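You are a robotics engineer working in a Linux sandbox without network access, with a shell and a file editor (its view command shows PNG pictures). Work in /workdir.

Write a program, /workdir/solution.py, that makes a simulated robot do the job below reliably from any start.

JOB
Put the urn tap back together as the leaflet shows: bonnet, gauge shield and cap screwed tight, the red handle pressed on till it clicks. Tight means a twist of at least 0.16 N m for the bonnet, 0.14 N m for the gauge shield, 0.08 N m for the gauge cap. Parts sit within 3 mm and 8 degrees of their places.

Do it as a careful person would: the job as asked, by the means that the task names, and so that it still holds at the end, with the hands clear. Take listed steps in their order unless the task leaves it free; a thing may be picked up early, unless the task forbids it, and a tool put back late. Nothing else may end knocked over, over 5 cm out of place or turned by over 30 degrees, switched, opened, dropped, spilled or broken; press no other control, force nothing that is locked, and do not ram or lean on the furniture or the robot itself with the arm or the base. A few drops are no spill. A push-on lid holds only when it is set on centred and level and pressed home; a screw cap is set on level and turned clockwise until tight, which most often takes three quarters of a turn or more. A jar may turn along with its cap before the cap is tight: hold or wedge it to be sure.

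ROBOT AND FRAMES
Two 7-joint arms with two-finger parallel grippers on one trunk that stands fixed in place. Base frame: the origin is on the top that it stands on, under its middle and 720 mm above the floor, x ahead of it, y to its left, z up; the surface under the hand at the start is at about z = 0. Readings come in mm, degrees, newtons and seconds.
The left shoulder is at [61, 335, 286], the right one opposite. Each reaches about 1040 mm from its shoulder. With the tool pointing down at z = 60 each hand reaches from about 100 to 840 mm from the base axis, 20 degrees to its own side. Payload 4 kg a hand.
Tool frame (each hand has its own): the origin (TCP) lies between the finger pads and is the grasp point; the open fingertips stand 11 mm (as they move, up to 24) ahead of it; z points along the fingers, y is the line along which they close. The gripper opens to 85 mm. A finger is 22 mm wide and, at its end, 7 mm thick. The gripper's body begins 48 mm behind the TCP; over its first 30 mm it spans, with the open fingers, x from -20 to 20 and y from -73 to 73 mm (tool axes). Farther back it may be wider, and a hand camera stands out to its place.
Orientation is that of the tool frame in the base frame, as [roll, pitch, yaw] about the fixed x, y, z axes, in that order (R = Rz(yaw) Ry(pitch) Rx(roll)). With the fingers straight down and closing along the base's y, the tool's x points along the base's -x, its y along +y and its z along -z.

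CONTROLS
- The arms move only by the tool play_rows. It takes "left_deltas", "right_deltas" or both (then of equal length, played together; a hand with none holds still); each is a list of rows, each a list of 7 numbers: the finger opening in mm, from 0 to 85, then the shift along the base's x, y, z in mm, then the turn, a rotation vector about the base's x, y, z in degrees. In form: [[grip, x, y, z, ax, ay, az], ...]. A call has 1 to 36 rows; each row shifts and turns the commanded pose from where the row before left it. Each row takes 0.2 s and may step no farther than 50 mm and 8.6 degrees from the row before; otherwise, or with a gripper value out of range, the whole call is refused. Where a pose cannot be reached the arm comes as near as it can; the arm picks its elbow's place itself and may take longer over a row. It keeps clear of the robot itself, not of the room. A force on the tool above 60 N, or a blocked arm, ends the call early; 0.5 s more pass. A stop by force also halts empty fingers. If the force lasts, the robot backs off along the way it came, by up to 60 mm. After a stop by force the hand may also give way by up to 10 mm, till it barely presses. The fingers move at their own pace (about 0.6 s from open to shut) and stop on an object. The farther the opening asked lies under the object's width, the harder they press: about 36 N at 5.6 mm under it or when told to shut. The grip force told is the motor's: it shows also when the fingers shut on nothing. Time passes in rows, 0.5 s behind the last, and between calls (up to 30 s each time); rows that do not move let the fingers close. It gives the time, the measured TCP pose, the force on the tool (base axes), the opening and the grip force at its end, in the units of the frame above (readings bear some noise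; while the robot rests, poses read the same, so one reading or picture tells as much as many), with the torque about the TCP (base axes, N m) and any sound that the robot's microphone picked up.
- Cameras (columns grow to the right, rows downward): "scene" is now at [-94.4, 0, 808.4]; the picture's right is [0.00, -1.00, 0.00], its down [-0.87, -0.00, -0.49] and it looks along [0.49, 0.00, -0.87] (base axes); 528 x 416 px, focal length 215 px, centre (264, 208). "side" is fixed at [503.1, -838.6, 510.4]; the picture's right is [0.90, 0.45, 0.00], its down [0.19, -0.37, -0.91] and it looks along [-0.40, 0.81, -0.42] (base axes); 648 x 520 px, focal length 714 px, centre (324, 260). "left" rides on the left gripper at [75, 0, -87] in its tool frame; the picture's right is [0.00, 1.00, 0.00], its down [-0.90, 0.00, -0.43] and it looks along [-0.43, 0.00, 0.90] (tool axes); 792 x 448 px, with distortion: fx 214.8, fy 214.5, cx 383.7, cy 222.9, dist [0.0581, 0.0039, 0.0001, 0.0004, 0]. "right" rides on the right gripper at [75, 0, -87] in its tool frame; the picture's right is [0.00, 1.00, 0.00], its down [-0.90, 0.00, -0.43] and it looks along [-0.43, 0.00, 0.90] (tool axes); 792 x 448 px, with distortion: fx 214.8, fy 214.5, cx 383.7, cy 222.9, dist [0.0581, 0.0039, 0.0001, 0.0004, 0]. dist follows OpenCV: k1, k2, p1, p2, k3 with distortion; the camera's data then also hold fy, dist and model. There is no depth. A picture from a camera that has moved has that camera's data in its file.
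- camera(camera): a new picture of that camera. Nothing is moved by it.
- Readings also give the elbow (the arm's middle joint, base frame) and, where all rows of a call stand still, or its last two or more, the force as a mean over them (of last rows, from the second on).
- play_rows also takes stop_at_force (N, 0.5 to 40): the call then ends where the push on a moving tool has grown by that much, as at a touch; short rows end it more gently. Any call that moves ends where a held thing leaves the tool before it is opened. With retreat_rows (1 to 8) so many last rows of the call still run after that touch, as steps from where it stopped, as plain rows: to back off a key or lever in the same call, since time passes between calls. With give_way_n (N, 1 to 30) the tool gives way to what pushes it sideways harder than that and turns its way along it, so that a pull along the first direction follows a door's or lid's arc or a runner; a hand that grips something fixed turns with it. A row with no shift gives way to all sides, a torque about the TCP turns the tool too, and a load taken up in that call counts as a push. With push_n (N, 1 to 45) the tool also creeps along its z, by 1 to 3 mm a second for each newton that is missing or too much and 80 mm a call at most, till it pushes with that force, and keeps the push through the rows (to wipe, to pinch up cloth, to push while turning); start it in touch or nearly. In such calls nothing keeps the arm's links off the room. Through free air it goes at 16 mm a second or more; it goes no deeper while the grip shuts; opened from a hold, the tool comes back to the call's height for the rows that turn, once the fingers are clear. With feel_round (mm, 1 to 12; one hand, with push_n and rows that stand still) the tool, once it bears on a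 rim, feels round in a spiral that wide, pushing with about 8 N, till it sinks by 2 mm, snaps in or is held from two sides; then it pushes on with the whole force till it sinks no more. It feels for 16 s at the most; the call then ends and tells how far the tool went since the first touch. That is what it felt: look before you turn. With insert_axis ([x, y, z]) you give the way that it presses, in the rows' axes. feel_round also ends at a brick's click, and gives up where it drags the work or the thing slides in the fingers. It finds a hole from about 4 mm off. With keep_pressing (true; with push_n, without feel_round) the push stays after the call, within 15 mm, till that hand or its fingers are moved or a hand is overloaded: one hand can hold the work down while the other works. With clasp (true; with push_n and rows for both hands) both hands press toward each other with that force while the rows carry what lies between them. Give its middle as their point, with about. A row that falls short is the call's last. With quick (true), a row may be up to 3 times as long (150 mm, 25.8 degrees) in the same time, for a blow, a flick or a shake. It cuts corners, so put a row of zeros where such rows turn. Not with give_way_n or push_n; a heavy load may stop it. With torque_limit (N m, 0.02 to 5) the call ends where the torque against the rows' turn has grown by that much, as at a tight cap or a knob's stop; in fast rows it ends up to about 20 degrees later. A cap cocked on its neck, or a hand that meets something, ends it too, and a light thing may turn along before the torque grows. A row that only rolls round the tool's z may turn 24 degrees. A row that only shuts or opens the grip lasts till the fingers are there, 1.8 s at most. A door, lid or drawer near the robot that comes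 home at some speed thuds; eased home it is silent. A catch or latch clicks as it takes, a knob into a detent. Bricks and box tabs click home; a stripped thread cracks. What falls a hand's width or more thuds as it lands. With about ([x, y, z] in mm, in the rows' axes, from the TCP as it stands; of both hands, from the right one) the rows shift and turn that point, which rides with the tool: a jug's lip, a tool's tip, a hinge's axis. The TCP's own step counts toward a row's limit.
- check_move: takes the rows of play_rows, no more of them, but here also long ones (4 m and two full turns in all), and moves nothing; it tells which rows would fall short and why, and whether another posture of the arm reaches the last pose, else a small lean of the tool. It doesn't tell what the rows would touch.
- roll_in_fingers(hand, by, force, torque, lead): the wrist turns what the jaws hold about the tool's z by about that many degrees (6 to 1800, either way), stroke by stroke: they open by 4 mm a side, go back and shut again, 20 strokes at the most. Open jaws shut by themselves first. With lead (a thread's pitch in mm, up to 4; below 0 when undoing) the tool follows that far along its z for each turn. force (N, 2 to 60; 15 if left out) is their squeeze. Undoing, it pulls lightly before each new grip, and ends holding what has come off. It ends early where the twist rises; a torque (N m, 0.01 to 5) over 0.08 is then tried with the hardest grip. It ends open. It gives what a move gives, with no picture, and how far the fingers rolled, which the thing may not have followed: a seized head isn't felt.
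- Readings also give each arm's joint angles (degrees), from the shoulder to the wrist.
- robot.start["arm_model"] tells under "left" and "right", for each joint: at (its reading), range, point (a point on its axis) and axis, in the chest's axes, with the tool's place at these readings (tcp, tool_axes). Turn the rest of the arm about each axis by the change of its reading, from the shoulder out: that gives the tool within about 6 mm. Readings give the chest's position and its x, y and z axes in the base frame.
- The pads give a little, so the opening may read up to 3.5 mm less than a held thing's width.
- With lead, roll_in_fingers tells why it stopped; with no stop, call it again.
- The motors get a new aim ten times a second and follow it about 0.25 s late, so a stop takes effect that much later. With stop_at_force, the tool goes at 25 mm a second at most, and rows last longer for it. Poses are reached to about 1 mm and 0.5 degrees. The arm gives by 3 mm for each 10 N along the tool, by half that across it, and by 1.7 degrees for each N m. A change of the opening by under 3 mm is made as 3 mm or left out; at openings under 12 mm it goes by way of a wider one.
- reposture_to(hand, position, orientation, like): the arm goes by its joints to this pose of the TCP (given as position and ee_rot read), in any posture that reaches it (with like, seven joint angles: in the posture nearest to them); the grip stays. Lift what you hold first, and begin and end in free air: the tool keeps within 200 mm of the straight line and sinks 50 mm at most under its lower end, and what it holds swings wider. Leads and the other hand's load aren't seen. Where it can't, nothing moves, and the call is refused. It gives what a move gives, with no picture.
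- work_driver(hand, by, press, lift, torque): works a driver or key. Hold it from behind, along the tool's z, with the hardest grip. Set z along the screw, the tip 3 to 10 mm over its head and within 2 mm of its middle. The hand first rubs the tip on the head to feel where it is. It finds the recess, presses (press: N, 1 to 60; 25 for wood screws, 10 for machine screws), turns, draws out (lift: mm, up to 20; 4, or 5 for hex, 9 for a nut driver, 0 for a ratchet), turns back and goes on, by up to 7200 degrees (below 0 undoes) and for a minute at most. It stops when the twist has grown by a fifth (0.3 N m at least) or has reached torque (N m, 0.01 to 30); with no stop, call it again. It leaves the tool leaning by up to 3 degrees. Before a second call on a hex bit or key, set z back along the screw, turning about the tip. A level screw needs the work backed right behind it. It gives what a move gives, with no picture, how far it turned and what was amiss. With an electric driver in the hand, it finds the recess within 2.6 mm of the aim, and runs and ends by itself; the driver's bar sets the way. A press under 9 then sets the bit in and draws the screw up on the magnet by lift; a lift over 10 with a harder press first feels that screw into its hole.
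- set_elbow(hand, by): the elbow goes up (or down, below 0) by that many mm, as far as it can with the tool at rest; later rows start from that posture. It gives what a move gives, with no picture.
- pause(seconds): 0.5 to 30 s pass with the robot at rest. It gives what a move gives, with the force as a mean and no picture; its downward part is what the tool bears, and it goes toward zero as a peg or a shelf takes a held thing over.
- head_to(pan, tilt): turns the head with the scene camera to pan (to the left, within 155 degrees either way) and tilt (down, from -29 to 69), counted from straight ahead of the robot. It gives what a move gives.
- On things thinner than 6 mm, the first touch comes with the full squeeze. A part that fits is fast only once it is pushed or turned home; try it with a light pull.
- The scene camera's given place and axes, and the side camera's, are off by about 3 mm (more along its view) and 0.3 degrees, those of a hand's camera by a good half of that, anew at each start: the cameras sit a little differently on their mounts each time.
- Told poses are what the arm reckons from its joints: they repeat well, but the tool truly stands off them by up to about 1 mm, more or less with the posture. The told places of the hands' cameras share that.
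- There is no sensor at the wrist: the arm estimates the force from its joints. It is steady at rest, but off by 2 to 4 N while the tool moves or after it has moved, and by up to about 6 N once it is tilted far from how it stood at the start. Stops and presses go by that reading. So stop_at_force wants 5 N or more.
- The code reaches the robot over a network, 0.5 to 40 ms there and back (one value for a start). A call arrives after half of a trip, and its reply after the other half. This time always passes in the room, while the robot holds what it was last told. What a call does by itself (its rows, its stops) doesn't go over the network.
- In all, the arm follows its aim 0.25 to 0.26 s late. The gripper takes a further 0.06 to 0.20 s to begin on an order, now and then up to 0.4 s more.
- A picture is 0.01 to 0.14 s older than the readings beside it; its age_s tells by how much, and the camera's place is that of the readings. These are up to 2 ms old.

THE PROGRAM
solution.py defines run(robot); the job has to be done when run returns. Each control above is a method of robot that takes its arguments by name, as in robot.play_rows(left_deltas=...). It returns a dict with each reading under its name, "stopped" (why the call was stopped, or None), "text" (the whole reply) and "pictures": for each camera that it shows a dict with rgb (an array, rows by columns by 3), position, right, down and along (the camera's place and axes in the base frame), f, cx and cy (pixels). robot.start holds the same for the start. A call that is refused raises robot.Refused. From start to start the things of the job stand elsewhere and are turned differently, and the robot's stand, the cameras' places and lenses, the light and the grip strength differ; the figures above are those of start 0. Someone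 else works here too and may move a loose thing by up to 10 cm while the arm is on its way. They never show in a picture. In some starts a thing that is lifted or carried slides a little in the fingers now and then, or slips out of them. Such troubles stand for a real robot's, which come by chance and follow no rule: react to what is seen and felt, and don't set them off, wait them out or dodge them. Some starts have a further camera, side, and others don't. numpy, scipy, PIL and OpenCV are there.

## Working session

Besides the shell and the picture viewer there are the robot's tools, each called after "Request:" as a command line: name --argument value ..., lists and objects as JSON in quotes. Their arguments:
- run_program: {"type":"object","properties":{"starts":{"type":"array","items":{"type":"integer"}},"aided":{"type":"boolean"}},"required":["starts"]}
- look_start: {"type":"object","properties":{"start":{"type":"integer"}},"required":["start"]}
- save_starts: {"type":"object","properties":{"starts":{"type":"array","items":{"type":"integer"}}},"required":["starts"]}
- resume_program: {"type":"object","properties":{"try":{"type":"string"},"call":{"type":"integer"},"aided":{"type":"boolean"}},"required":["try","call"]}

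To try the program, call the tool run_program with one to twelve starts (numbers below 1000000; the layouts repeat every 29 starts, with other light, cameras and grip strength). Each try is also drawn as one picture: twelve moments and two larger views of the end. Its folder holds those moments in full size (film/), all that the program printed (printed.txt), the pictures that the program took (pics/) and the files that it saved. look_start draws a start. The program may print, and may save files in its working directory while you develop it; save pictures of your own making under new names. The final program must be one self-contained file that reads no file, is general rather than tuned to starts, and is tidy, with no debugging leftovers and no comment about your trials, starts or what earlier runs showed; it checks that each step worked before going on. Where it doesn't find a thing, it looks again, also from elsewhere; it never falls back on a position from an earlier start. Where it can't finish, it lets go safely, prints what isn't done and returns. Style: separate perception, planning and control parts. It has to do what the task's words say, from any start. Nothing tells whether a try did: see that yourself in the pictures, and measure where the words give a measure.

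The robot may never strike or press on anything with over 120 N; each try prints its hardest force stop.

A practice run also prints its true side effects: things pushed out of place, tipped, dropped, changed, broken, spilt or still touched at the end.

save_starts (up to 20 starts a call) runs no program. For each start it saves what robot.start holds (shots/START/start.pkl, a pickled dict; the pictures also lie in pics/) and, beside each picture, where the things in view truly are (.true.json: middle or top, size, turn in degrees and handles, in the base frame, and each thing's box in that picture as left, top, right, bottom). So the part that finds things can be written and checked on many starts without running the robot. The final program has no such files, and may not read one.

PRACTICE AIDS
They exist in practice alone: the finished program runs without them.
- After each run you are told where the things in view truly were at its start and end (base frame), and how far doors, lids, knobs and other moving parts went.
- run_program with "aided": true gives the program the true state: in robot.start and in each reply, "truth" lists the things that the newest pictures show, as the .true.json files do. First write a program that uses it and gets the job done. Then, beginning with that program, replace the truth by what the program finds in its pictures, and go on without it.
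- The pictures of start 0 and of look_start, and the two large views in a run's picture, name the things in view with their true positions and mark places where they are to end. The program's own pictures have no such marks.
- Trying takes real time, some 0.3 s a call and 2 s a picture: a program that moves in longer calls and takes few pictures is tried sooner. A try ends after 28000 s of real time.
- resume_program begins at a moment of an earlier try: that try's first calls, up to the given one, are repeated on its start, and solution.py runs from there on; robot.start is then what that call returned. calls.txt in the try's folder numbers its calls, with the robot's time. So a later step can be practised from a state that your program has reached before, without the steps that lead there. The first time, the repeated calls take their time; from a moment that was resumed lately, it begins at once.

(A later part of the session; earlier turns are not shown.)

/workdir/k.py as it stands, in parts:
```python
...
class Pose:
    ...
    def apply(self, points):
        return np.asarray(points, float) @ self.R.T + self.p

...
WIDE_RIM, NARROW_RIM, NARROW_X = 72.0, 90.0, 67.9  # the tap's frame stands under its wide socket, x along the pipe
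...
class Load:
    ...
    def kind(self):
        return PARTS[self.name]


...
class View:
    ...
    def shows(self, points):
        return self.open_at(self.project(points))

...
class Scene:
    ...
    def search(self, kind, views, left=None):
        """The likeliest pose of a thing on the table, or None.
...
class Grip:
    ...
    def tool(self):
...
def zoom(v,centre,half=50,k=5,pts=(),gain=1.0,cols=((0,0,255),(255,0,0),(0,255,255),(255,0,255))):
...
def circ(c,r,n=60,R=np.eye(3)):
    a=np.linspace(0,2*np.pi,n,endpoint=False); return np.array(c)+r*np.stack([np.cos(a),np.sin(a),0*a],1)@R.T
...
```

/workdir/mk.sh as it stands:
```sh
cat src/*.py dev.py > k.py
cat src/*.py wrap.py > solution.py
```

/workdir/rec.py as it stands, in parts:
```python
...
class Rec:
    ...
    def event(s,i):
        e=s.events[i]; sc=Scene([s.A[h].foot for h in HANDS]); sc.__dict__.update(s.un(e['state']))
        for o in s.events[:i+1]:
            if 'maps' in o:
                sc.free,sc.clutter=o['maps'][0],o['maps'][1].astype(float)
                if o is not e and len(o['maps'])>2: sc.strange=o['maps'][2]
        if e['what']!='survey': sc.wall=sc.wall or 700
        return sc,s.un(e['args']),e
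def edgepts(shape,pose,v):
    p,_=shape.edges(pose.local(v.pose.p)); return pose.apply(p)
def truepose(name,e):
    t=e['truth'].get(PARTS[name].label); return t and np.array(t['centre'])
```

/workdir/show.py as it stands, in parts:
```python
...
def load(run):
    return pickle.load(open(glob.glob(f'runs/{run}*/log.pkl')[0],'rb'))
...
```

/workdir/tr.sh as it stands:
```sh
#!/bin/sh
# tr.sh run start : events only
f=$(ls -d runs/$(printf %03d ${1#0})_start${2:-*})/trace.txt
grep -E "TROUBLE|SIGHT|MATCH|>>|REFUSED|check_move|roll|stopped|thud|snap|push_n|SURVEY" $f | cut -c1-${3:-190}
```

View /workdir/runs/051_start53/film.png

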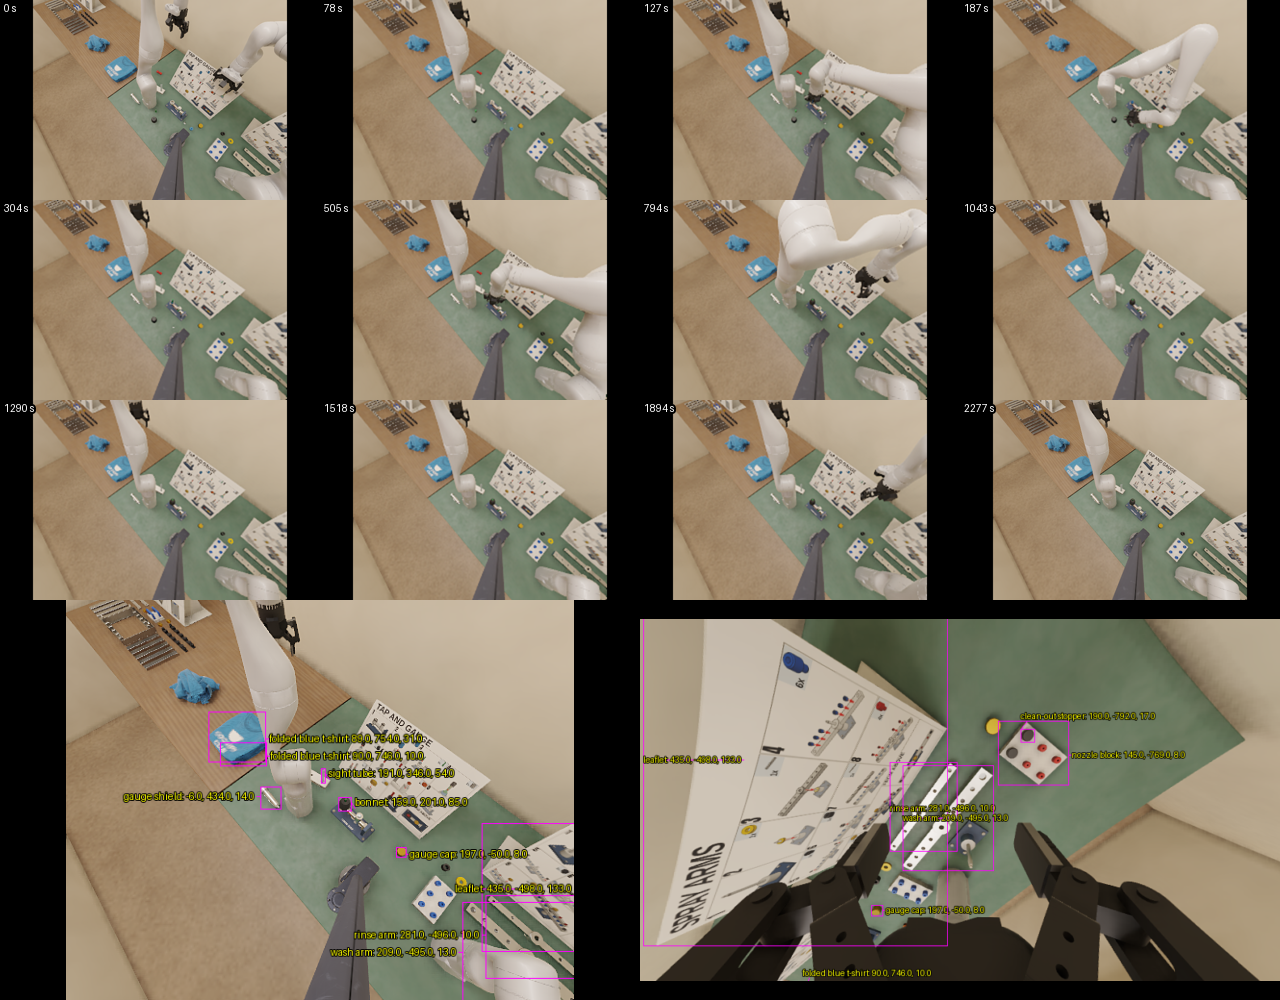

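```bash
cd /workdir && awk '/=== handle/{f=1} f' runs/051_start53/trace.txt | grep -v "check_move\|PIC" | sed -n 33,75p | cut -c1-170; grep -A3 "E64 SURVEY\|E65 SURVEY\|E68 SURVEY" runs/051_start14/trace.txt | cut -c1-170; cat > t108.py <<'E'
from rec import *
R=Rec(51,14)
sc,args,e=R.event(65); views=args[0]; c=truepose('seal',e); print(c,e['truth']['gauge seal'])
ims=[zoom(v,c,35,4) for v in views if v.shows(c[None]).all()]
for i in (62,63,66):
    ims+=[zoom(v,c,70,2) for v in R.event(i)[1][1]]
while len(ims)%7: ims.append(0*ims[0])
cv2.imwrite('v/seal14.png',np.vstack([np.hstack(ims[i:i+7]) for i in range(0,len(ims),7)]))
E
python t108.py
```

```text
369  681.9 r play (31, array([-117.2,  628.3,    0. ]))  -> [183.7 -45.3 330.2] F [-0.3 -0.7 -1. ] w 34.0 0.1 q [53, 34, -49, 81, 27, 117, 2]   
370  685.8 r play (17, array([   0. ,    0. , -225.9]))  -> [183.5 -45.9 103.8] F [-1.  -0.9  1.4] w 34.0 0.1 q [56, 52, -42, 98, 36, 88, -10]   
370  685.8 >> take right cost 4.7 lean 40
371  685.8 E44 SIGHT 0.3s handle [ 201.7 -111.4    8.6] tilt 99 yaw 104 TRUE [201.0, -110.0, 9.0] tilt 99 (n371)
372  687.9 r play (6, array([ 10.7, -35.6, -41.9]))  -> [194.2 -81.1  62.2] F [-1.3  0.1 -0.2] w 34.0 0.1 q [54, 55, -40, 105, 40, 80, -14]   
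373  687.9 E45 SIGHT 0.9s handle [ 201.3 -111.     9. ] tilt 99 yaw 104 TRUE [201.0, -110.0, 9.0] tilt 99 (n373)
374  689.6 r play (1, array([-0.5,  0.4,  0.3]))  -> [194.3 -81.1  62.2] F [-1.2  0.1 -0.2] w 34.0 0.1 q [54, 55, -40, 105, 40, 80, -14]   
375  693.1 r play (15, array([  7.2, -28. , -34.5])) {'stop_at_force': 6.0} -> [ 201.6 -109.3   27.5] F [-0.9  1.2  0.5] w 34.0 0.1 q [52, 57, -38, 110, 44, 73, -16]   
376  694.2 r play (1, array([0., 0., 0.]))  -> [ 201.1 -108.6   27.5] F [-1.3  0.3  1.1] w 19.9 31.9 q [53, 57, -38, 110, 44, 74, -16]   
377  695.6 r play (4, array([0., 0., 0.]))  -> [ 201.1 -108.7   27.5] F [-1.5  0.1  0.9] w 19.9 31.8 q [53, 57, -38, 110, 44, 73, -16]   
378  696.3 r play (1, array([0., 0., 4.]))  -> [ 200.9 -108.8   32.2] F [-0.5 -1.1 -1.1] w 19.9 31.8 q [53, 57, -38, 110, 44, 74, -16]   
379  697.7 r play (4, array([-7.2, 28. , 34.5]))  -> [193.4 -81.3  66.3] F [-0.4 -1.4 -0.6] w 19.9 32.0 q [54, 54, -40, 105, 40, 80, -13]   
379  697.7 >> set_down 
380  697.7 E46 SIGHT_LOAD 1.3s handle slid False 0.70 0.70 held [-10.9  -0.   28.5] ax [ 48.9   0.  -29.9] | [194.  -83.5  47.8] tilt 99 yaw 104 TRUE [194.0, -82.0, 48.0]
382  705.4 r play (24, array([  0.,   0., 350.]))  -> [193.8 -80.8 416.7] F [-1.2  1.3 -1.3] w 19.9 32.2 q [40, 13, -45, 80, 18, 112, 22]   
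383  708.7 r play (14, array([-275.6,  236.1,    0. ]))  -> [-81.8 155.1 416.8] F [-0.4  1.5  1.5] w 19.9 31.8 q [32, 35, -72, 90, -25, 56, 82]   
384  713.7 r play (25, array([   0. ,    0. , -357.4]))  -> [-82.2 155.1  73.5] F [-2.3  0.9  2.4] w 0.0 25.7 q [40, 74, -58, 109, -11, 19, 106] stopped in row 24 (right 
384  713.7 !! TROUBLE in set_down it has slipped out of the fingers
384  713.7 !! TROUBLE in assemble it has slipped out of the fingers
384  713.7 >> recover 
385  714.7 r play (1, array([0., 0., 0.]))  -> [-82.4 155.2  73.6] F [-1.5  1.8  2.4] w 22.1 0.2 q [40, 74, -58, 109, -11, 19, 106]  thud 
386  715.8 r play (3, array([ 36.9, -10.5,  23.6]))  -> [-45.4 144.5  97.9] F [-3.   1.6  0.2] w 22.1 0.0 q [34, 70, -59, 109, -10, 25, 106]   
386  715.8 >> assemble =================== handle
386  715.8 >> survey 
388  720.0 r play (16, array([  0. ,   0. , 232.9]))  -> [-45.4 144.4 330.5] F [-1.9  2.   1.1] w 22.1 0.1 q [28, 44, -72, 99, -20, 49, 89]   
389  727.7 r play (36, array([ 494.8, -627.9,    0. ]))  -> [ 448.9 -483.9  330.3] F [-1.5 -0.1  0.1] w 22.1 0.1 q [-38, 16, -10, 85, -9, 80, 19]   
390  730.2 r play (10, array([-148.5, -190.8,    0. ]))  -> [ 300.5 -674.4  329.8] F [-0.6 -0.3 -0.8] w 22.1 0.1 q [-52, 15, 4, 85, -1, 80, 1]   
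391  731.4 l play (1, array([0., 0., 0.]))  -> [301.8 673.9 330.1] F [-0.5 -0.6  1.6] w 85.2 0.0 q [-67, 16, -16, 84, 4, 80, -4]   
393  732.4 l play (2, array([0., 0., 0.]))  -> [301.8 673.9 330.1] F [-0.5 -0.6  1.5] w 85.2 0.1 q [-67, 16, -16, 84, 4, 80, -4]   
396  735.4 l play (12, array([  23.2, -287.9,  -30. ]))  -> [324.4 385.8 299.8] F [ 0.7 -1.9  2.8] w 85.2 0.1 q [-47, -4, -32, 111, -2, 72, 15]   
399  738.4 l play (12, array([   6.2, -245.5,    0. ]))  -> [331.1 140.3 300.1] F [-0.3 -1.6  2.6] w 85.2 0.1 q [-15, 10, -58, 102, 9, 73, -45]   
402  740.7 l play (8, array([-164.6,  -48.2,    0. ]))  -> [166.8  92.1 300.1] F [-0.4 -1.4  2.5] w 85.2 0.0 q [-9, -11, -62, 112, -10, 74, -34]   
405  741.8 l play (2, array([ 0.,  0., 25.]))  -> [166.4  92.2 325.3] F [-1.1 -1.6  1.1] w 85.2 0.1 q [-8, -13, -58, 108, -10, 79, -32]   
406  748.3 l play (29, array([135.2, 581.6,   0. ]))  -> [301.8 674.1 325.2] F [ 0.5 -2.   1. ] w 85.2 0.1 q [-69, 16, -19, 85, 6, 80, -5]   
407  749.3 l play (2, array([0., 0., 5.]))  -> [302.1 673.6 330.3] F [-0.2 -2.1  1. ] w 85.2 0.2 q [-69, 16, -19, 84, 6, 81, -5]   
408  750.6 r play (1, array([0., 0., 0.]))  -> [ 301.  -674.   329.7] F [-0.7  0.  -0.7] w 85.2 0.0 q [-52, 15, 4, 85, -1, 80, 1]   
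410  751.6 r play (2, array([0., 0., 0.]))  -> [ 301.  -674.   329.8] F [-0.7 -0.1 -0.7] w 85.2 0.0 q [-52, 15, 4, 85, -1, 80, 1]   
413  754.6 r play (12, array([ 23.2, 287.9, -30. ]))  -> [ 323.3 -386.   299.8] F [-0.4 -1.4  1. ] w 85.2 0.0 q [-28, -4, -15, 111, -1, 72, 14]   
416  757.7 r play (12, array([  6.3, 245.4,   0. ]))  -> [ 330.1 -140.6  300.2] F [-0.4 -0.9  0.4] w 85.2 0.1 q [1, 6, -38, 102, 4, 72, -39]   
419  759.9 r play (8, array([-164.6,   48.2,    0. ]))  -> [165.6 -92.7 299.6] F [ 0.1  0.5 -1.4] w 85.2 0.1 q [7, -7, -51, 112, -6, 73, -40]   
422  766.6 r play (29, array([ 135.1, -581.5,    0. ]))  -> [ 300.7 -674.2  299.6] F [-2.1  0.7  0.6] w 85.2 0.0 q [-56, 16, 0, 89, 0, 75, 0]   
423  767.7 r play (3, array([ 0.,  0., 30.]))  -> [ 300.7 -674.2  330.4] F [-0.2 -1.3  0. ] w 85.2 0.0 q [-55, 15, 0, 84, 0, 80, 0]   
423  767.7 E47 SURVEY 9.9s wall 632.5 tap (array([159.5, 200. ,   0.1]), np.float64(-90.5)) block [184.3 370.   -0.1]
519  812.3 E64 SURVEY 7.7s wall 702.5 tap (array([229.6, -11.5,   0.3]), np.float64(-90.6)) block [284.9 149.5   0.2]
      cap [ 143.  -289.2    7.6] tilt 0 yaw -0 TRUE [144.0, -289.0, 8.0] tilt 0 (n519)
      seal none
      shield [97.5 88.4 13.9] tilt 93 yaw -170 TRUE [97.0, 89.0, 14.0] tilt 93 (n519)
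--
557  877.7 E65 SURVEY 10.6s wall 702.5 tap (array([229.6, -11.5,   0.3]), np.float64(-90.6)) block [284.5 149.5   0. ]
      cap [ 143.5 -289.3    7.7] tilt 0 yaw 0 TRUE [144.0, -289.0, 8.0] tilt 0 (n557)
      seal [387.1 384.1   6.8] tilt 90 yaw 90 TRUE [235.0, 1.0, 12.0] tilt 0 (n557)
      shield [98.2 88.6 14. ] tilt 93 yaw -170 TRUE [97.0, 89.0, 14.0] tilt 93 (n557)
--
637 1011.2 E68 SURVEY 10.7s wall 702.5 tap (array([229.6, -11.5,   0.3]), np.float64(-90.6)) block [284.7 149.5  -0. ]
      cap [ 143.3 -289.6    7.5] tilt 0 yaw -0 TRUE [144.0, -289.0, 8.0] tilt 0 (n637)
      seal [414.6 383.9   6.8] tilt 90 yaw 94 TRUE [235.0, 1.0, 12.0] tilt 0 (n637)
      shield [96.8 88.5 13.9] tilt 93 yaw -169 TRUE [97.0, 89.0, 14.0] tilt 93 (n637)
[235.   1.  12.] {'name': 'gauge seal', 'centre': [235.0, 1.0, 12.0], 'size': [14.0, 14.0, 8.0], 'yaw': 25.0, 'tilt': 0, 'foot_top_z': [8.0, 16.0], 'n': 557}
```

View /workdir/v/seal14.png

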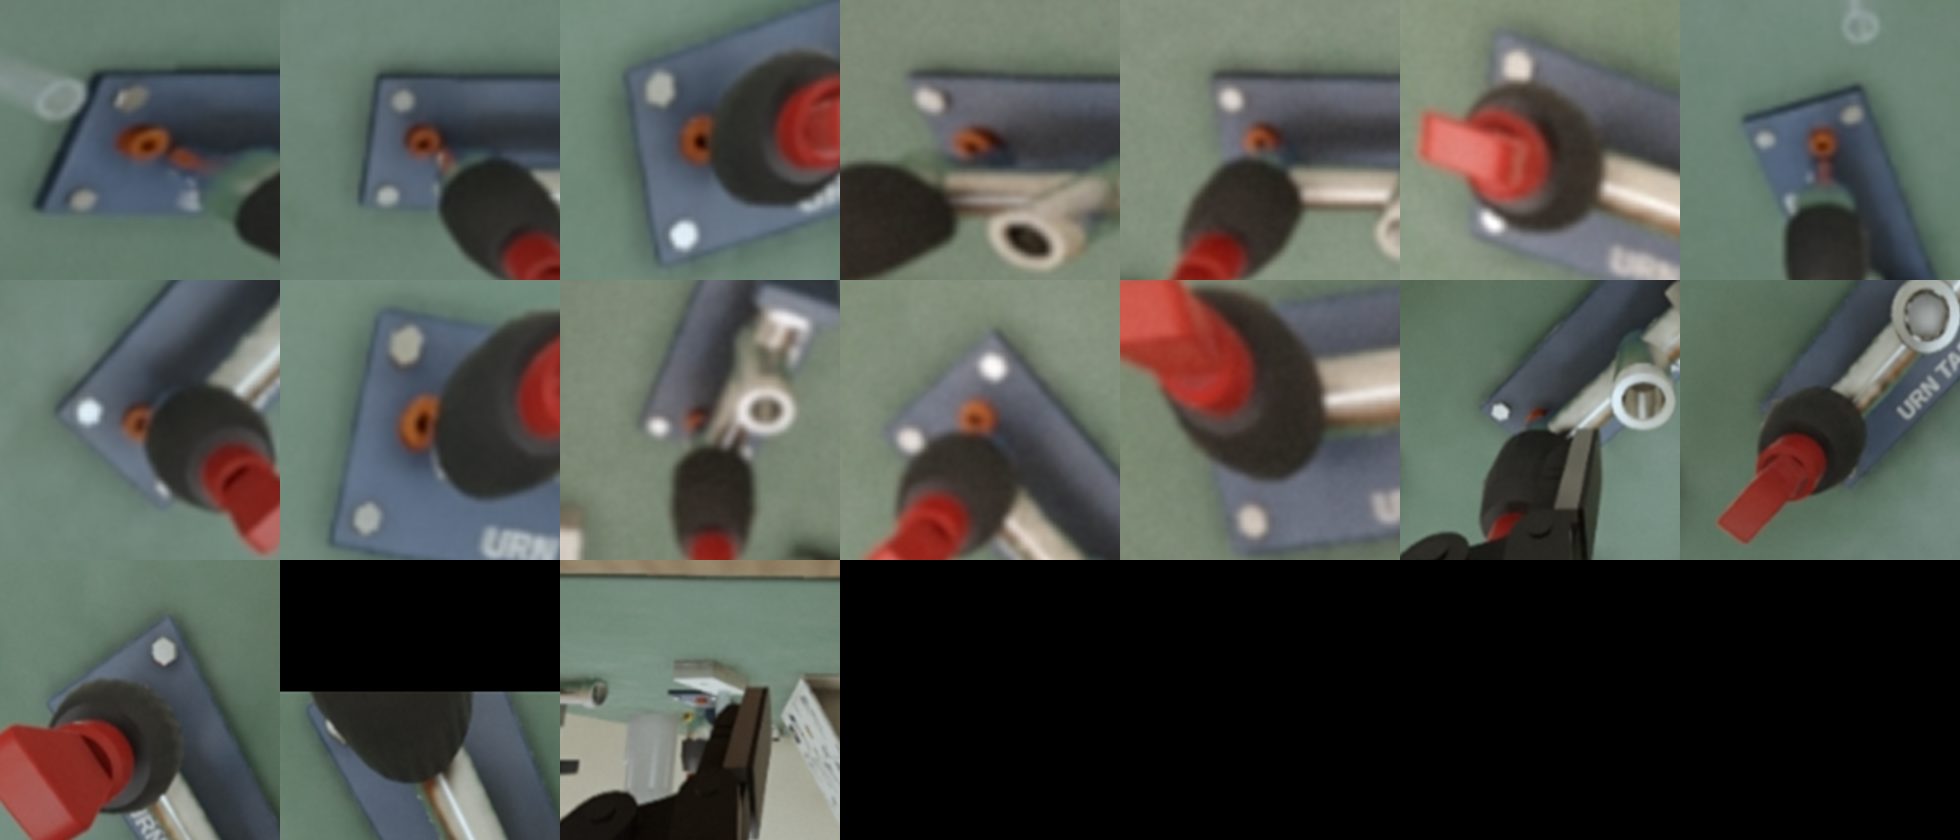

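```bash
cd /workdir && cat > st1.py <<'E'
import glob,re,sys,collections
low=collections.defaultdict(list)
for d in sorted(sum((glob.glob(f'runs/{int(r):03d}_start*') for r in sys.argv[1:]),[])):
    try: L=open(d+'/trace.txt').read().split('\n')
    except: continue
    part=None; cnt=collections.Counter()
    for i,l in enumerate(L):
        m=re.search(r'=== (\w+)',l)
        if m: part=m.group(1)
        if '>> lower' in l: cnt[part]+=1
        if 'TROUBLE in assemble it has slipped' in l or 'TROUBLE in recover it has slipped' in l:
            prev=[x for x in L[i-4:i] if ' play ' in x][-1]; where=re.search(r'TROUBLE in (\w+)',L[i-1]); 
            nxt=next((x for x in L[i:] if x.startswith('      '+part+' ')),'')
            print(d[5:],part,where.group(1) if where else 'travel',re.search(r'play \((\d+), array\((.*?)\)',prev).groups(),re.search(r'-> (\[.*?\])',prev).group(1),(re.search(r'row \d+',prev) or [''])[0],'|',nxt.strip()[:90])
    for p,c in cnt.items(): low[p].append(c)
for p,c in low.items(): print(p,''.join(str(min(x,9)) for x in c))
E
python st1.py 43 44 45 46 47 48 49 51 | sed 's/  */ /g'
```

```text
043_start18 seal travel ('9', '[ 16.8, 17.8, 100. ]') [ 187.7 -195. 146.3] row 6 | seal [ 201.2 -181.3 3.8] tilt 0 yaw 0 TRUE [201.0, -181.0, 4.0] tilt 0 (n458)
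043_start18 shield set_down ('7', '[ 0., 0., 100.]') [266.4 278. 152.6] row 7 | shield [162.8 122.7 14.1] tilt 93 yaw -22 TRUE [163.0, 122.0, 14.0] tilt 93 (n639)
043_start19 tube take ('4', '[ 0.1, 0. , 45. ]') [291.3 117.4 169.5] row 4 | tube [291. 118.1 54.1] tilt 0 yaw -91 TRUE [292.0, 118.0, 54.0] tilt 0 (n706)
043_start20 stem take ('1', '[0., 0., 4.]') [190.1 312.6 58.8] | stem [189.8 313.1 26.4] tilt 0 yaw -0 TRUE [191.0, 313.0, 26.0] tilt 0 (n148)
043_start20 shield take ('4', '[ 0., 0., 45.]') [171. 128.8 148.6] row 4 | shield [ 321.7 -527. 14. ] tilt 93 yaw -91 TRUE [172.0, 129.0, 48.0] tilt 0 (n581)
043_start20 shield take ('1', '[0., 0., 4.]') [172.4 128. 103.6] | shield [170.1 133.1 48.1] tilt 0 yaw 0 TRUE [172.0, 129.0, 48.0] tilt 0 (n808)
043_start20 shield take ('1', '[0., 0., 4.]') [172.2 127.7 103.2] | shield [172.2 128.7 48.1] tilt 0 yaw 0 TRUE [173.0, 128.0, 48.0] tilt 0 (n872)
043_start21 handle set_down ('2', '[ 0., 0., 25.]') [463.4 241. 91.6] | handle [452.9 252.3 8.9] tilt 99 yaw 17 TRUE [454.0, 252.0, 9.0] tilt 99 (n407)
043_start22 spring travel ('7', '[ 0., 0., 100.]') [ 240. -172.6 178.8] row 7 | spring [ 234.1 -169. 8. ] tilt 0 yaw 0 TRUE [234.0, -168.0, 8.0] tilt 0 (n235)
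043_start23 shield take ('1', '[0., 0., 4.]') [169.1 129.2 103.9] | shield [168. 129.8 48. ] tilt 0 yaw 0 TRUE [168.0, 129.0, 48.0] tilt 0 (n642)
049_start12 stem take ('1', '[0., 0., 4.]') [355.4 449.7 59.7] | stem [354.5 449.2 26.5] tilt 0 yaw -0 TRUE [355.0, 450.0, 26.0] tilt 0 (n138)
049_start14 handle take ('4', '[13.5, 31.9, 28.7]') [135.5 0.5 60.7] row 4 | 
049_start20 cup travel ('8', '[ 56.7, 183.7, 0. ]') [228.4 90.7 137.3] row 8 | cup [195.6 47.5 10.8] tilt 0 yaw 0 TRUE [196.0, 47.0, 12.0] tilt 177 (n57)
049_start21 handle set_down ('12', '[-188.4, -15.4, 0. ]') [202.2 214. 99.4] row 12 | handle [220.4 297.5 8.4] tilt 99 yaw -57 TRUE [221.0, 298.0, 9.0] tilt 99 (n303)
049_start6 handle set_down ('9', '[ 0., 0., 125.]') [142.4 159.9 69.6] row 1 | handle [139. 171.3 8.5] tilt 99 yaw -84 TRUE [140.0, 170.0, 9.0] tilt 99 (n343)
051_start14 handle take ('4', '[13.1, 32.1, 28.7]') [135.2 0.9 61.7] row 4 | handle [89.2 3.3 8.4] tilt 99 yaw 69 TRUE [90.0, 4.0, 9.0] tilt 99 (n288)
051_start14 seal travel ('8', '[ 22.6, 116.6, 0. ]') [176.3 -26. 177. ] row 8 | seal none
051_start19 seal take ('4', '[ 0., 0., 45.]') [104.7 -82.4 77.8] row 4 | seal [119.6 -57.5 6.8] tilt 90 yaw 136 TRUE [120.0, -57.0, 7.0] tilt 90 (n412)
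051_start33 handle take ('4', '[-32.7, -10.9, 29. ]') [372.6 238.5 57.6] row 4 | handle [377. 242.3 8.9] tilt 99 yaw -158 TRUE [377.0, 243.0, 9.0] tilt 99 (n364)
051_start33 handle travel ('5', '[ 0., 0., 75.]') [350.1 278.3 167.9] row 5 | handle [349.7 279.9 24.9] tilt 0 yaw 109 TRUE [350.0, 280.0, 25.0] tilt 0 (n444)
051_start45 stem travel ('6', '[ 102.6, -103.2, 0. ]') [191. 7.2 154.1] row 4 | stem [189.9 -45.8 6.9] tilt 97 yaw -69 TRUE [192.0, -45.0, 7.0] tilt 97 (n156)
051_start47 cup travel ('10', '[-28.5, 274.8, 0. ]') [223.3 -18.8 161.8] row 5 | cup [228.9 -94.5 11.2] tilt 0 yaw -0 TRUE [230.0, -95.0, 11.0] tilt 0 (n101)
051_start53 handle set_down ('25', '[ 0. , 0. , -357.4]') [-82.2 155.1 73.5] row 24 | handle none
cup 11111112111111111111111111111111111
stem 11211111113111111111111111111111111
spring 11111111111111111111111111111111111
bonnet 11111111111111111111111111111111111
handle 111115114191111211111111111111111
seal 1112111131511111111431212111113
tube 111112211111211111111111121111
shield 111111111411131111111111111111
cap 11111111111111111211111111111
```

```bash
cd /workdir && sh tr.sh 51 39 200 | grep -v check_move | awk '/=== seal/{f=1} /=== tube/{f=0} f' | head -40
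```

```text
384  651.1 >> assemble =================== seal
389  660.1 >> take left cost 1.4 lean 0
390  660.1 E52 SIGHT 0.2s seal [ 239.5 -295.7    4.1] tilt 0 yaw -0 TRUE [240.0, -297.0, 4.0] tilt 0 (n390)
392  662.3 E53 SIGHT 0.5s seal [ 239.5 -295.8    1.9] tilt 0 yaw -0 TRUE [240.0, -297.0, 4.0] tilt 0 (n392)
402  678.6 >> lower 
403  678.6 E54 SIGHT_LOAD 0.1s seal slid False 0.52 0.56 held [-0.2  0.  28.3] ax [  0.1  -0.  -57.3] | [176.9 -26.  151.4] tilt 0 yaw 29 TRUE [178.0, -27.0, 154.0] tilt 1 (n403)
405  680.9 E55 SIGHT_LOAD 0.1s seal slid False 0.52 0.60 held [-0.2  0.  28.3] ax [  0.1  -0.  -57.3] | [229.4 -79.5 121.5] tilt 0 yaw 29 TRUE [230.0, -81.0, 124.0] tilt 1 (n405)
405  680.9 E56 SIGHT_TARGET 0.3s meets [229.1 -79.1  90.2] rests [229.1 -79.1  86.5] tap [229.8 -11.3   0.3]
423  695.7 E57 SIGHT_LOAD 0.1s seal slid False 0.70 0.43 held [-0.2  0.  28.3] ax [  0.1  -0.  -57.3] | [229.6 -79.8  91.7] tilt 0 yaw 29 TRUE [230.0, -81.0, 94.0] tilt 1 (n423)
425  698.1 >> inspect 
432  704.1 MATCH score 0.52 col 0.74 off [-1.2  2.1  5.5] | [227.9 -77.1  91.8] tilt 1 yaw -91 TRUE [229.0, -79.0, 91.0] tilt 29 (n432)
432  704.1 E58 SIGHT_FITTED 0.2s seal False | [227.9 -77.1  91.8] tilt 1 yaw -91 TRUE [229.0, -79.0, 91.0] tilt 29 (n432)
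439  712.6 MATCH score 0.50 col 0.65 off [-1.1  1.1  3.1] | [228.1 -78.2  89.4] tilt 1 yaw -91 TRUE [229.0, -79.0, 91.0] tilt 29 (n439)
439  712.6 E59 SIGHT_FITTED 0.2s seal False | [228.1 -78.2  89.4] tilt 1 yaw -91 TRUE [229.0, -79.0, 91.0] tilt 29 (n439)
439  712.6 !! TROUBLE in assemble it does not sit in its place
439  712.6 >> recover 
440  713.6 >> assemble =================== seal
440  713.6 >> take_back 
450  731.5 >> set_down 
451  731.5 E60 SIGHT_LOAD 0.1s seal slid False 0.38 0.35 held [-1.8 -0.  30.8] ax [  1.5  -0.  -57.3] | [227.5 -78.4 109.1] tilt 1 yaw -91 TRUE [228.0, -80.0, 111.0] tilt 29 (n451)
456  738.6 E61 SIGHT_LOAD 0.1s seal slid False 0.22 0.24 held [-1.8 -0.  30.8] ax [  1.5  -0.  -57.3] | [199.8  99.2  38.8] tilt 0 yaw -61 TRUE [201.0, 98.0, 41.0] tilt 30 (n456)
458  741.6 l play (7, array([  0. ,   0. , -20.3])) {'stop_at_force': 6.0} -> [200.7  99.5  31.9] F [-2.7 -0.6  0.9] w 12.6 22.4 q [60, 30, 0, 140, 5, 9, -48] stopped in row 7 (left hand): the force o
469  771.9 >> take right cost 0.4 lean 0
470  771.9 E62 SIGHT 0.2s seal [203.8  97.6   4.1] tilt 0 yaw -61 TRUE [204.0, 98.0, 4.0] tilt 0 (n470)
474  775.4 >> take right cost 0.4 lean 0
475  775.4 E63 SIGHT 0.4s seal [203.7  97.6   4.3] tilt 0 yaw -61 TRUE [204.0, 98.0, 4.0] tilt 0 (n475)
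477  778.1 E64 SIGHT 0.6s seal [203.6  97.7   4.1] tilt 0 yaw -61 TRUE [204.0, 98.0, 4.0] tilt 0 (n477)
487  794.8 >> lower 
488  794.8 E65 SIGHT_LOAD 0.1s seal slid False 0.38 0.43 held [ 0.2  0.  28.1] ax [  0.    0.  -57.3] | [ 190.7 -143.9  121.9] tilt 0 yaw -61 TRUE [191.0, -144.0, 122.0] tilt 1 (n488)
490  796.9 E66 SIGHT_LOAD 0.1s seal slid False 0.43 0.43 held [ 0.2  0.  28.1] ax [  0.    0.  -57.3] | [229.4 -79.4 122. ] tilt 0 yaw -61 TRUE [229.0, -79.0, 122.0] tilt 1 (n490)
490  796.9 E67 SIGHT_TARGET 0.3s meets [229.3 -79.7  90.2] rests [229.3 -79.7  86.5] tap [230.3 -11.9   0.1]
521  821.4 E68 SIGHT_LOAD 0.1s seal slid False 0.62 0.50 held [ 0.2  0.  28.1] ax [  0.    0.  -57.3] | [228.6 -79.8  90.7] tilt 0 yaw -61 TRUE [229.0, -80.0, 91.0] tilt 1 (n521)
523  823.4 >> inspect 
529  828.4 E69 SIGHT_FITTED 0.0s seal True | [229.4 -79.7  70.1] tilt 0 yaw -91 TRUE [230.0, -79.0, 70.0] tilt 0 (n529)
```

```bash
cd /workdir && cat mkres.py; cat x1.py | head -20; grep -h "SIGHT [0-9]" runs/049_start*/trace.txt runs/051_start*/trace.txt | python -c "
import sys,re,collections,numpy as np
D=collections.defaultdict(list)
for l in sys.stdin:
    m=re.search(r's (\w+) \[(.*?)\] tilt (\d+) yaw \S+ TRUE \[(.*?)\] tilt (\d+)',l)
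    if not m: continue
    p=np.array(m.group(2).split(),float); t=np.array(m.group(4).split(','),float)
    if abs(p-t).max()<5: D[m.group(1),m.group(3)].append(p[2])
for k in sorted(D): print(k,len(D[k]),np.round(np.percentile(D[k],[0,10,50,90,100]),1))
"; cat > t109.py <<'E'
from rec import *
ims=[]
for run,st,evs in ((51,14,(47,49,53,57)),(51,39,(55,57,66,68))):
    R=Rec(run,st); row=[]
    for i in evs:
        sc,args,e=R.event(i); load,v,tool,op=args; p=tool@load.pose
        row.append(zoom(v,p.p,30,8,[edgepts(load.kind.shape,p,v)[::2],circ(sc.tap.apply([NARROW_X,0,90]),11.9,30),circ(sc.tap.apply([NARROW_X,0,90]),8.1,30)]))
    ims.append(np.hstack(row))
cv2.imwrite('v/sealrim.png',np.vstack(ims))
E
python t109.py
```

```text
# mkres.py RUN START CALL prelude.py : solution.py for resume_program; prelude defines go(job, robot)
from rec import *
import base64,zlib,subprocess
run,s,call=map(int,sys.argv[1:4]); R=Rec(run,s)
ev=[i for i,e in enumerate(R.events) if e['n']<=call]; e=R.events[ev[-1]+1 if ev[-1]+1<len(R.events) else ev[-1]]
mounts={}
for i,x in enumerate(R.events):
    if x['what']=='sight_load':
        _,v,tool,_=R.un(x['args']); h=R.pics[v.index].get('hand') or None
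        # which hand: the trace names it
        h=[l.split()[4] for l in open(R.dir+'/trace.txt') if ' PIC %d '%v.index in l][0]
        m=tool.inverse()@v.pose; mounts[h]=(m.p,m.R)
for h in HANDS: mounts.setdefault(h,list(mounts.values())[0])
keep={k:R.start[k] for k in('arm_model','chest position','chest axes')}
blob=base64.b64encode(zlib.compress(pickle.dumps(dict(start=keep,mounts=mounts,state=e['state'])))).decode()
subprocess.run('sh mk.sh',shell=True)
open('solution.py','a').write('''
import base64,zlib
_S=_pk.loads(zlib.decompress(base64.b64decode(%r)))
def _un(x):
    if isinstance(x,tuple) and x[0]=='pose': return Pose(x[1],x[2])
    if isinstance(x,dict): return {a:_un(b) for a,b in x.items()}
    return x
camera_mount=lambda picture,tool: Pose(*_S['mounts'][picture])
def _run(robot):
    robot.start={**robot.start,**_S['start'],'pictures':{h:h for h in HANDS}}
    job=Assembler(robot)
    for f in('tap','block','loose','fitted'): setattr(job.scene,f,_un(_S['state'][f]))
    go(job,robot)
'''%blob+open(sys.argv[4]).read())

def _true(name, tilt=None):
    t=_D.truth[_LONG[name]]; k=PARTS[name]
    return k.resting(90*round(t['tilt']/90), np.array(t['centre'],float), t['yaw']-90)
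def _drop(job, name, lean, height, k=0):
    arm=job.arm; load=arm.load
    plans=list(islice(job.planner.set_downs(arm.hand, arm.aim, load, arm.opening, list(HANDS)),4*k,4*k+8))
    plan=job.begin(plans)
    p=plan.poses[1].shifted(height*Z)
    arm.move(p.turned(turn(p.R[:,1],lean)),rest=1)
    arm.let_go(50); arm.move(arm.aim.shifted(80*Z),rest=8)
def _surv(job,name):
    try: job.survey('bonnet')
    except Trouble: pass
    print(name,_desc(name,job.scene.loose.get(name)))
def _run(robot):
    job=Assembler(robot)
    for arm in job.arms.values(): job.park(arm)
    job.survey('tube')
    def attempt(f,*a):
('bonnet', '0') 60 [19.7 20.2 20.6 21.  21.1]
('cap', '0') 44 [6.5 6.7 7.3 7.8 8.2]
('cup', '0') 65 [10.1 10.8 11.1 11.5 12. ]
('cup', '180') 5 [10.9 11.1 11.9 12.1 12.2]
('handle', '0') 48 [23.7 24.1 24.6 24.7 25.1]
('handle', '99') 74 [7.5 8.3 8.5 9.1 9.4]
('seal', '0') 61 [1.9 3.7 4.1 4.3 4.8]
('seal', '90') 8 [6.7 6.8 7.  7.4 7.4]
('shield', '0') 40 [46.9 47.  47.3 47.6 47.8]
('shield', '93') 62 [13.3 13.5 13.9 14.3 14.8]
('spring', '0') 55 [7.1 7.9 8.2 8.6 9.4]
('stem', '0') 56 [25.9 26.2 26.4 27.  27.7]
('stem', '97') 9 [6.4 6.5 6.8 6.8 7. ]
('tube', '0') 40 [53.4 53.9 54.3 54.8 55.3]
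```

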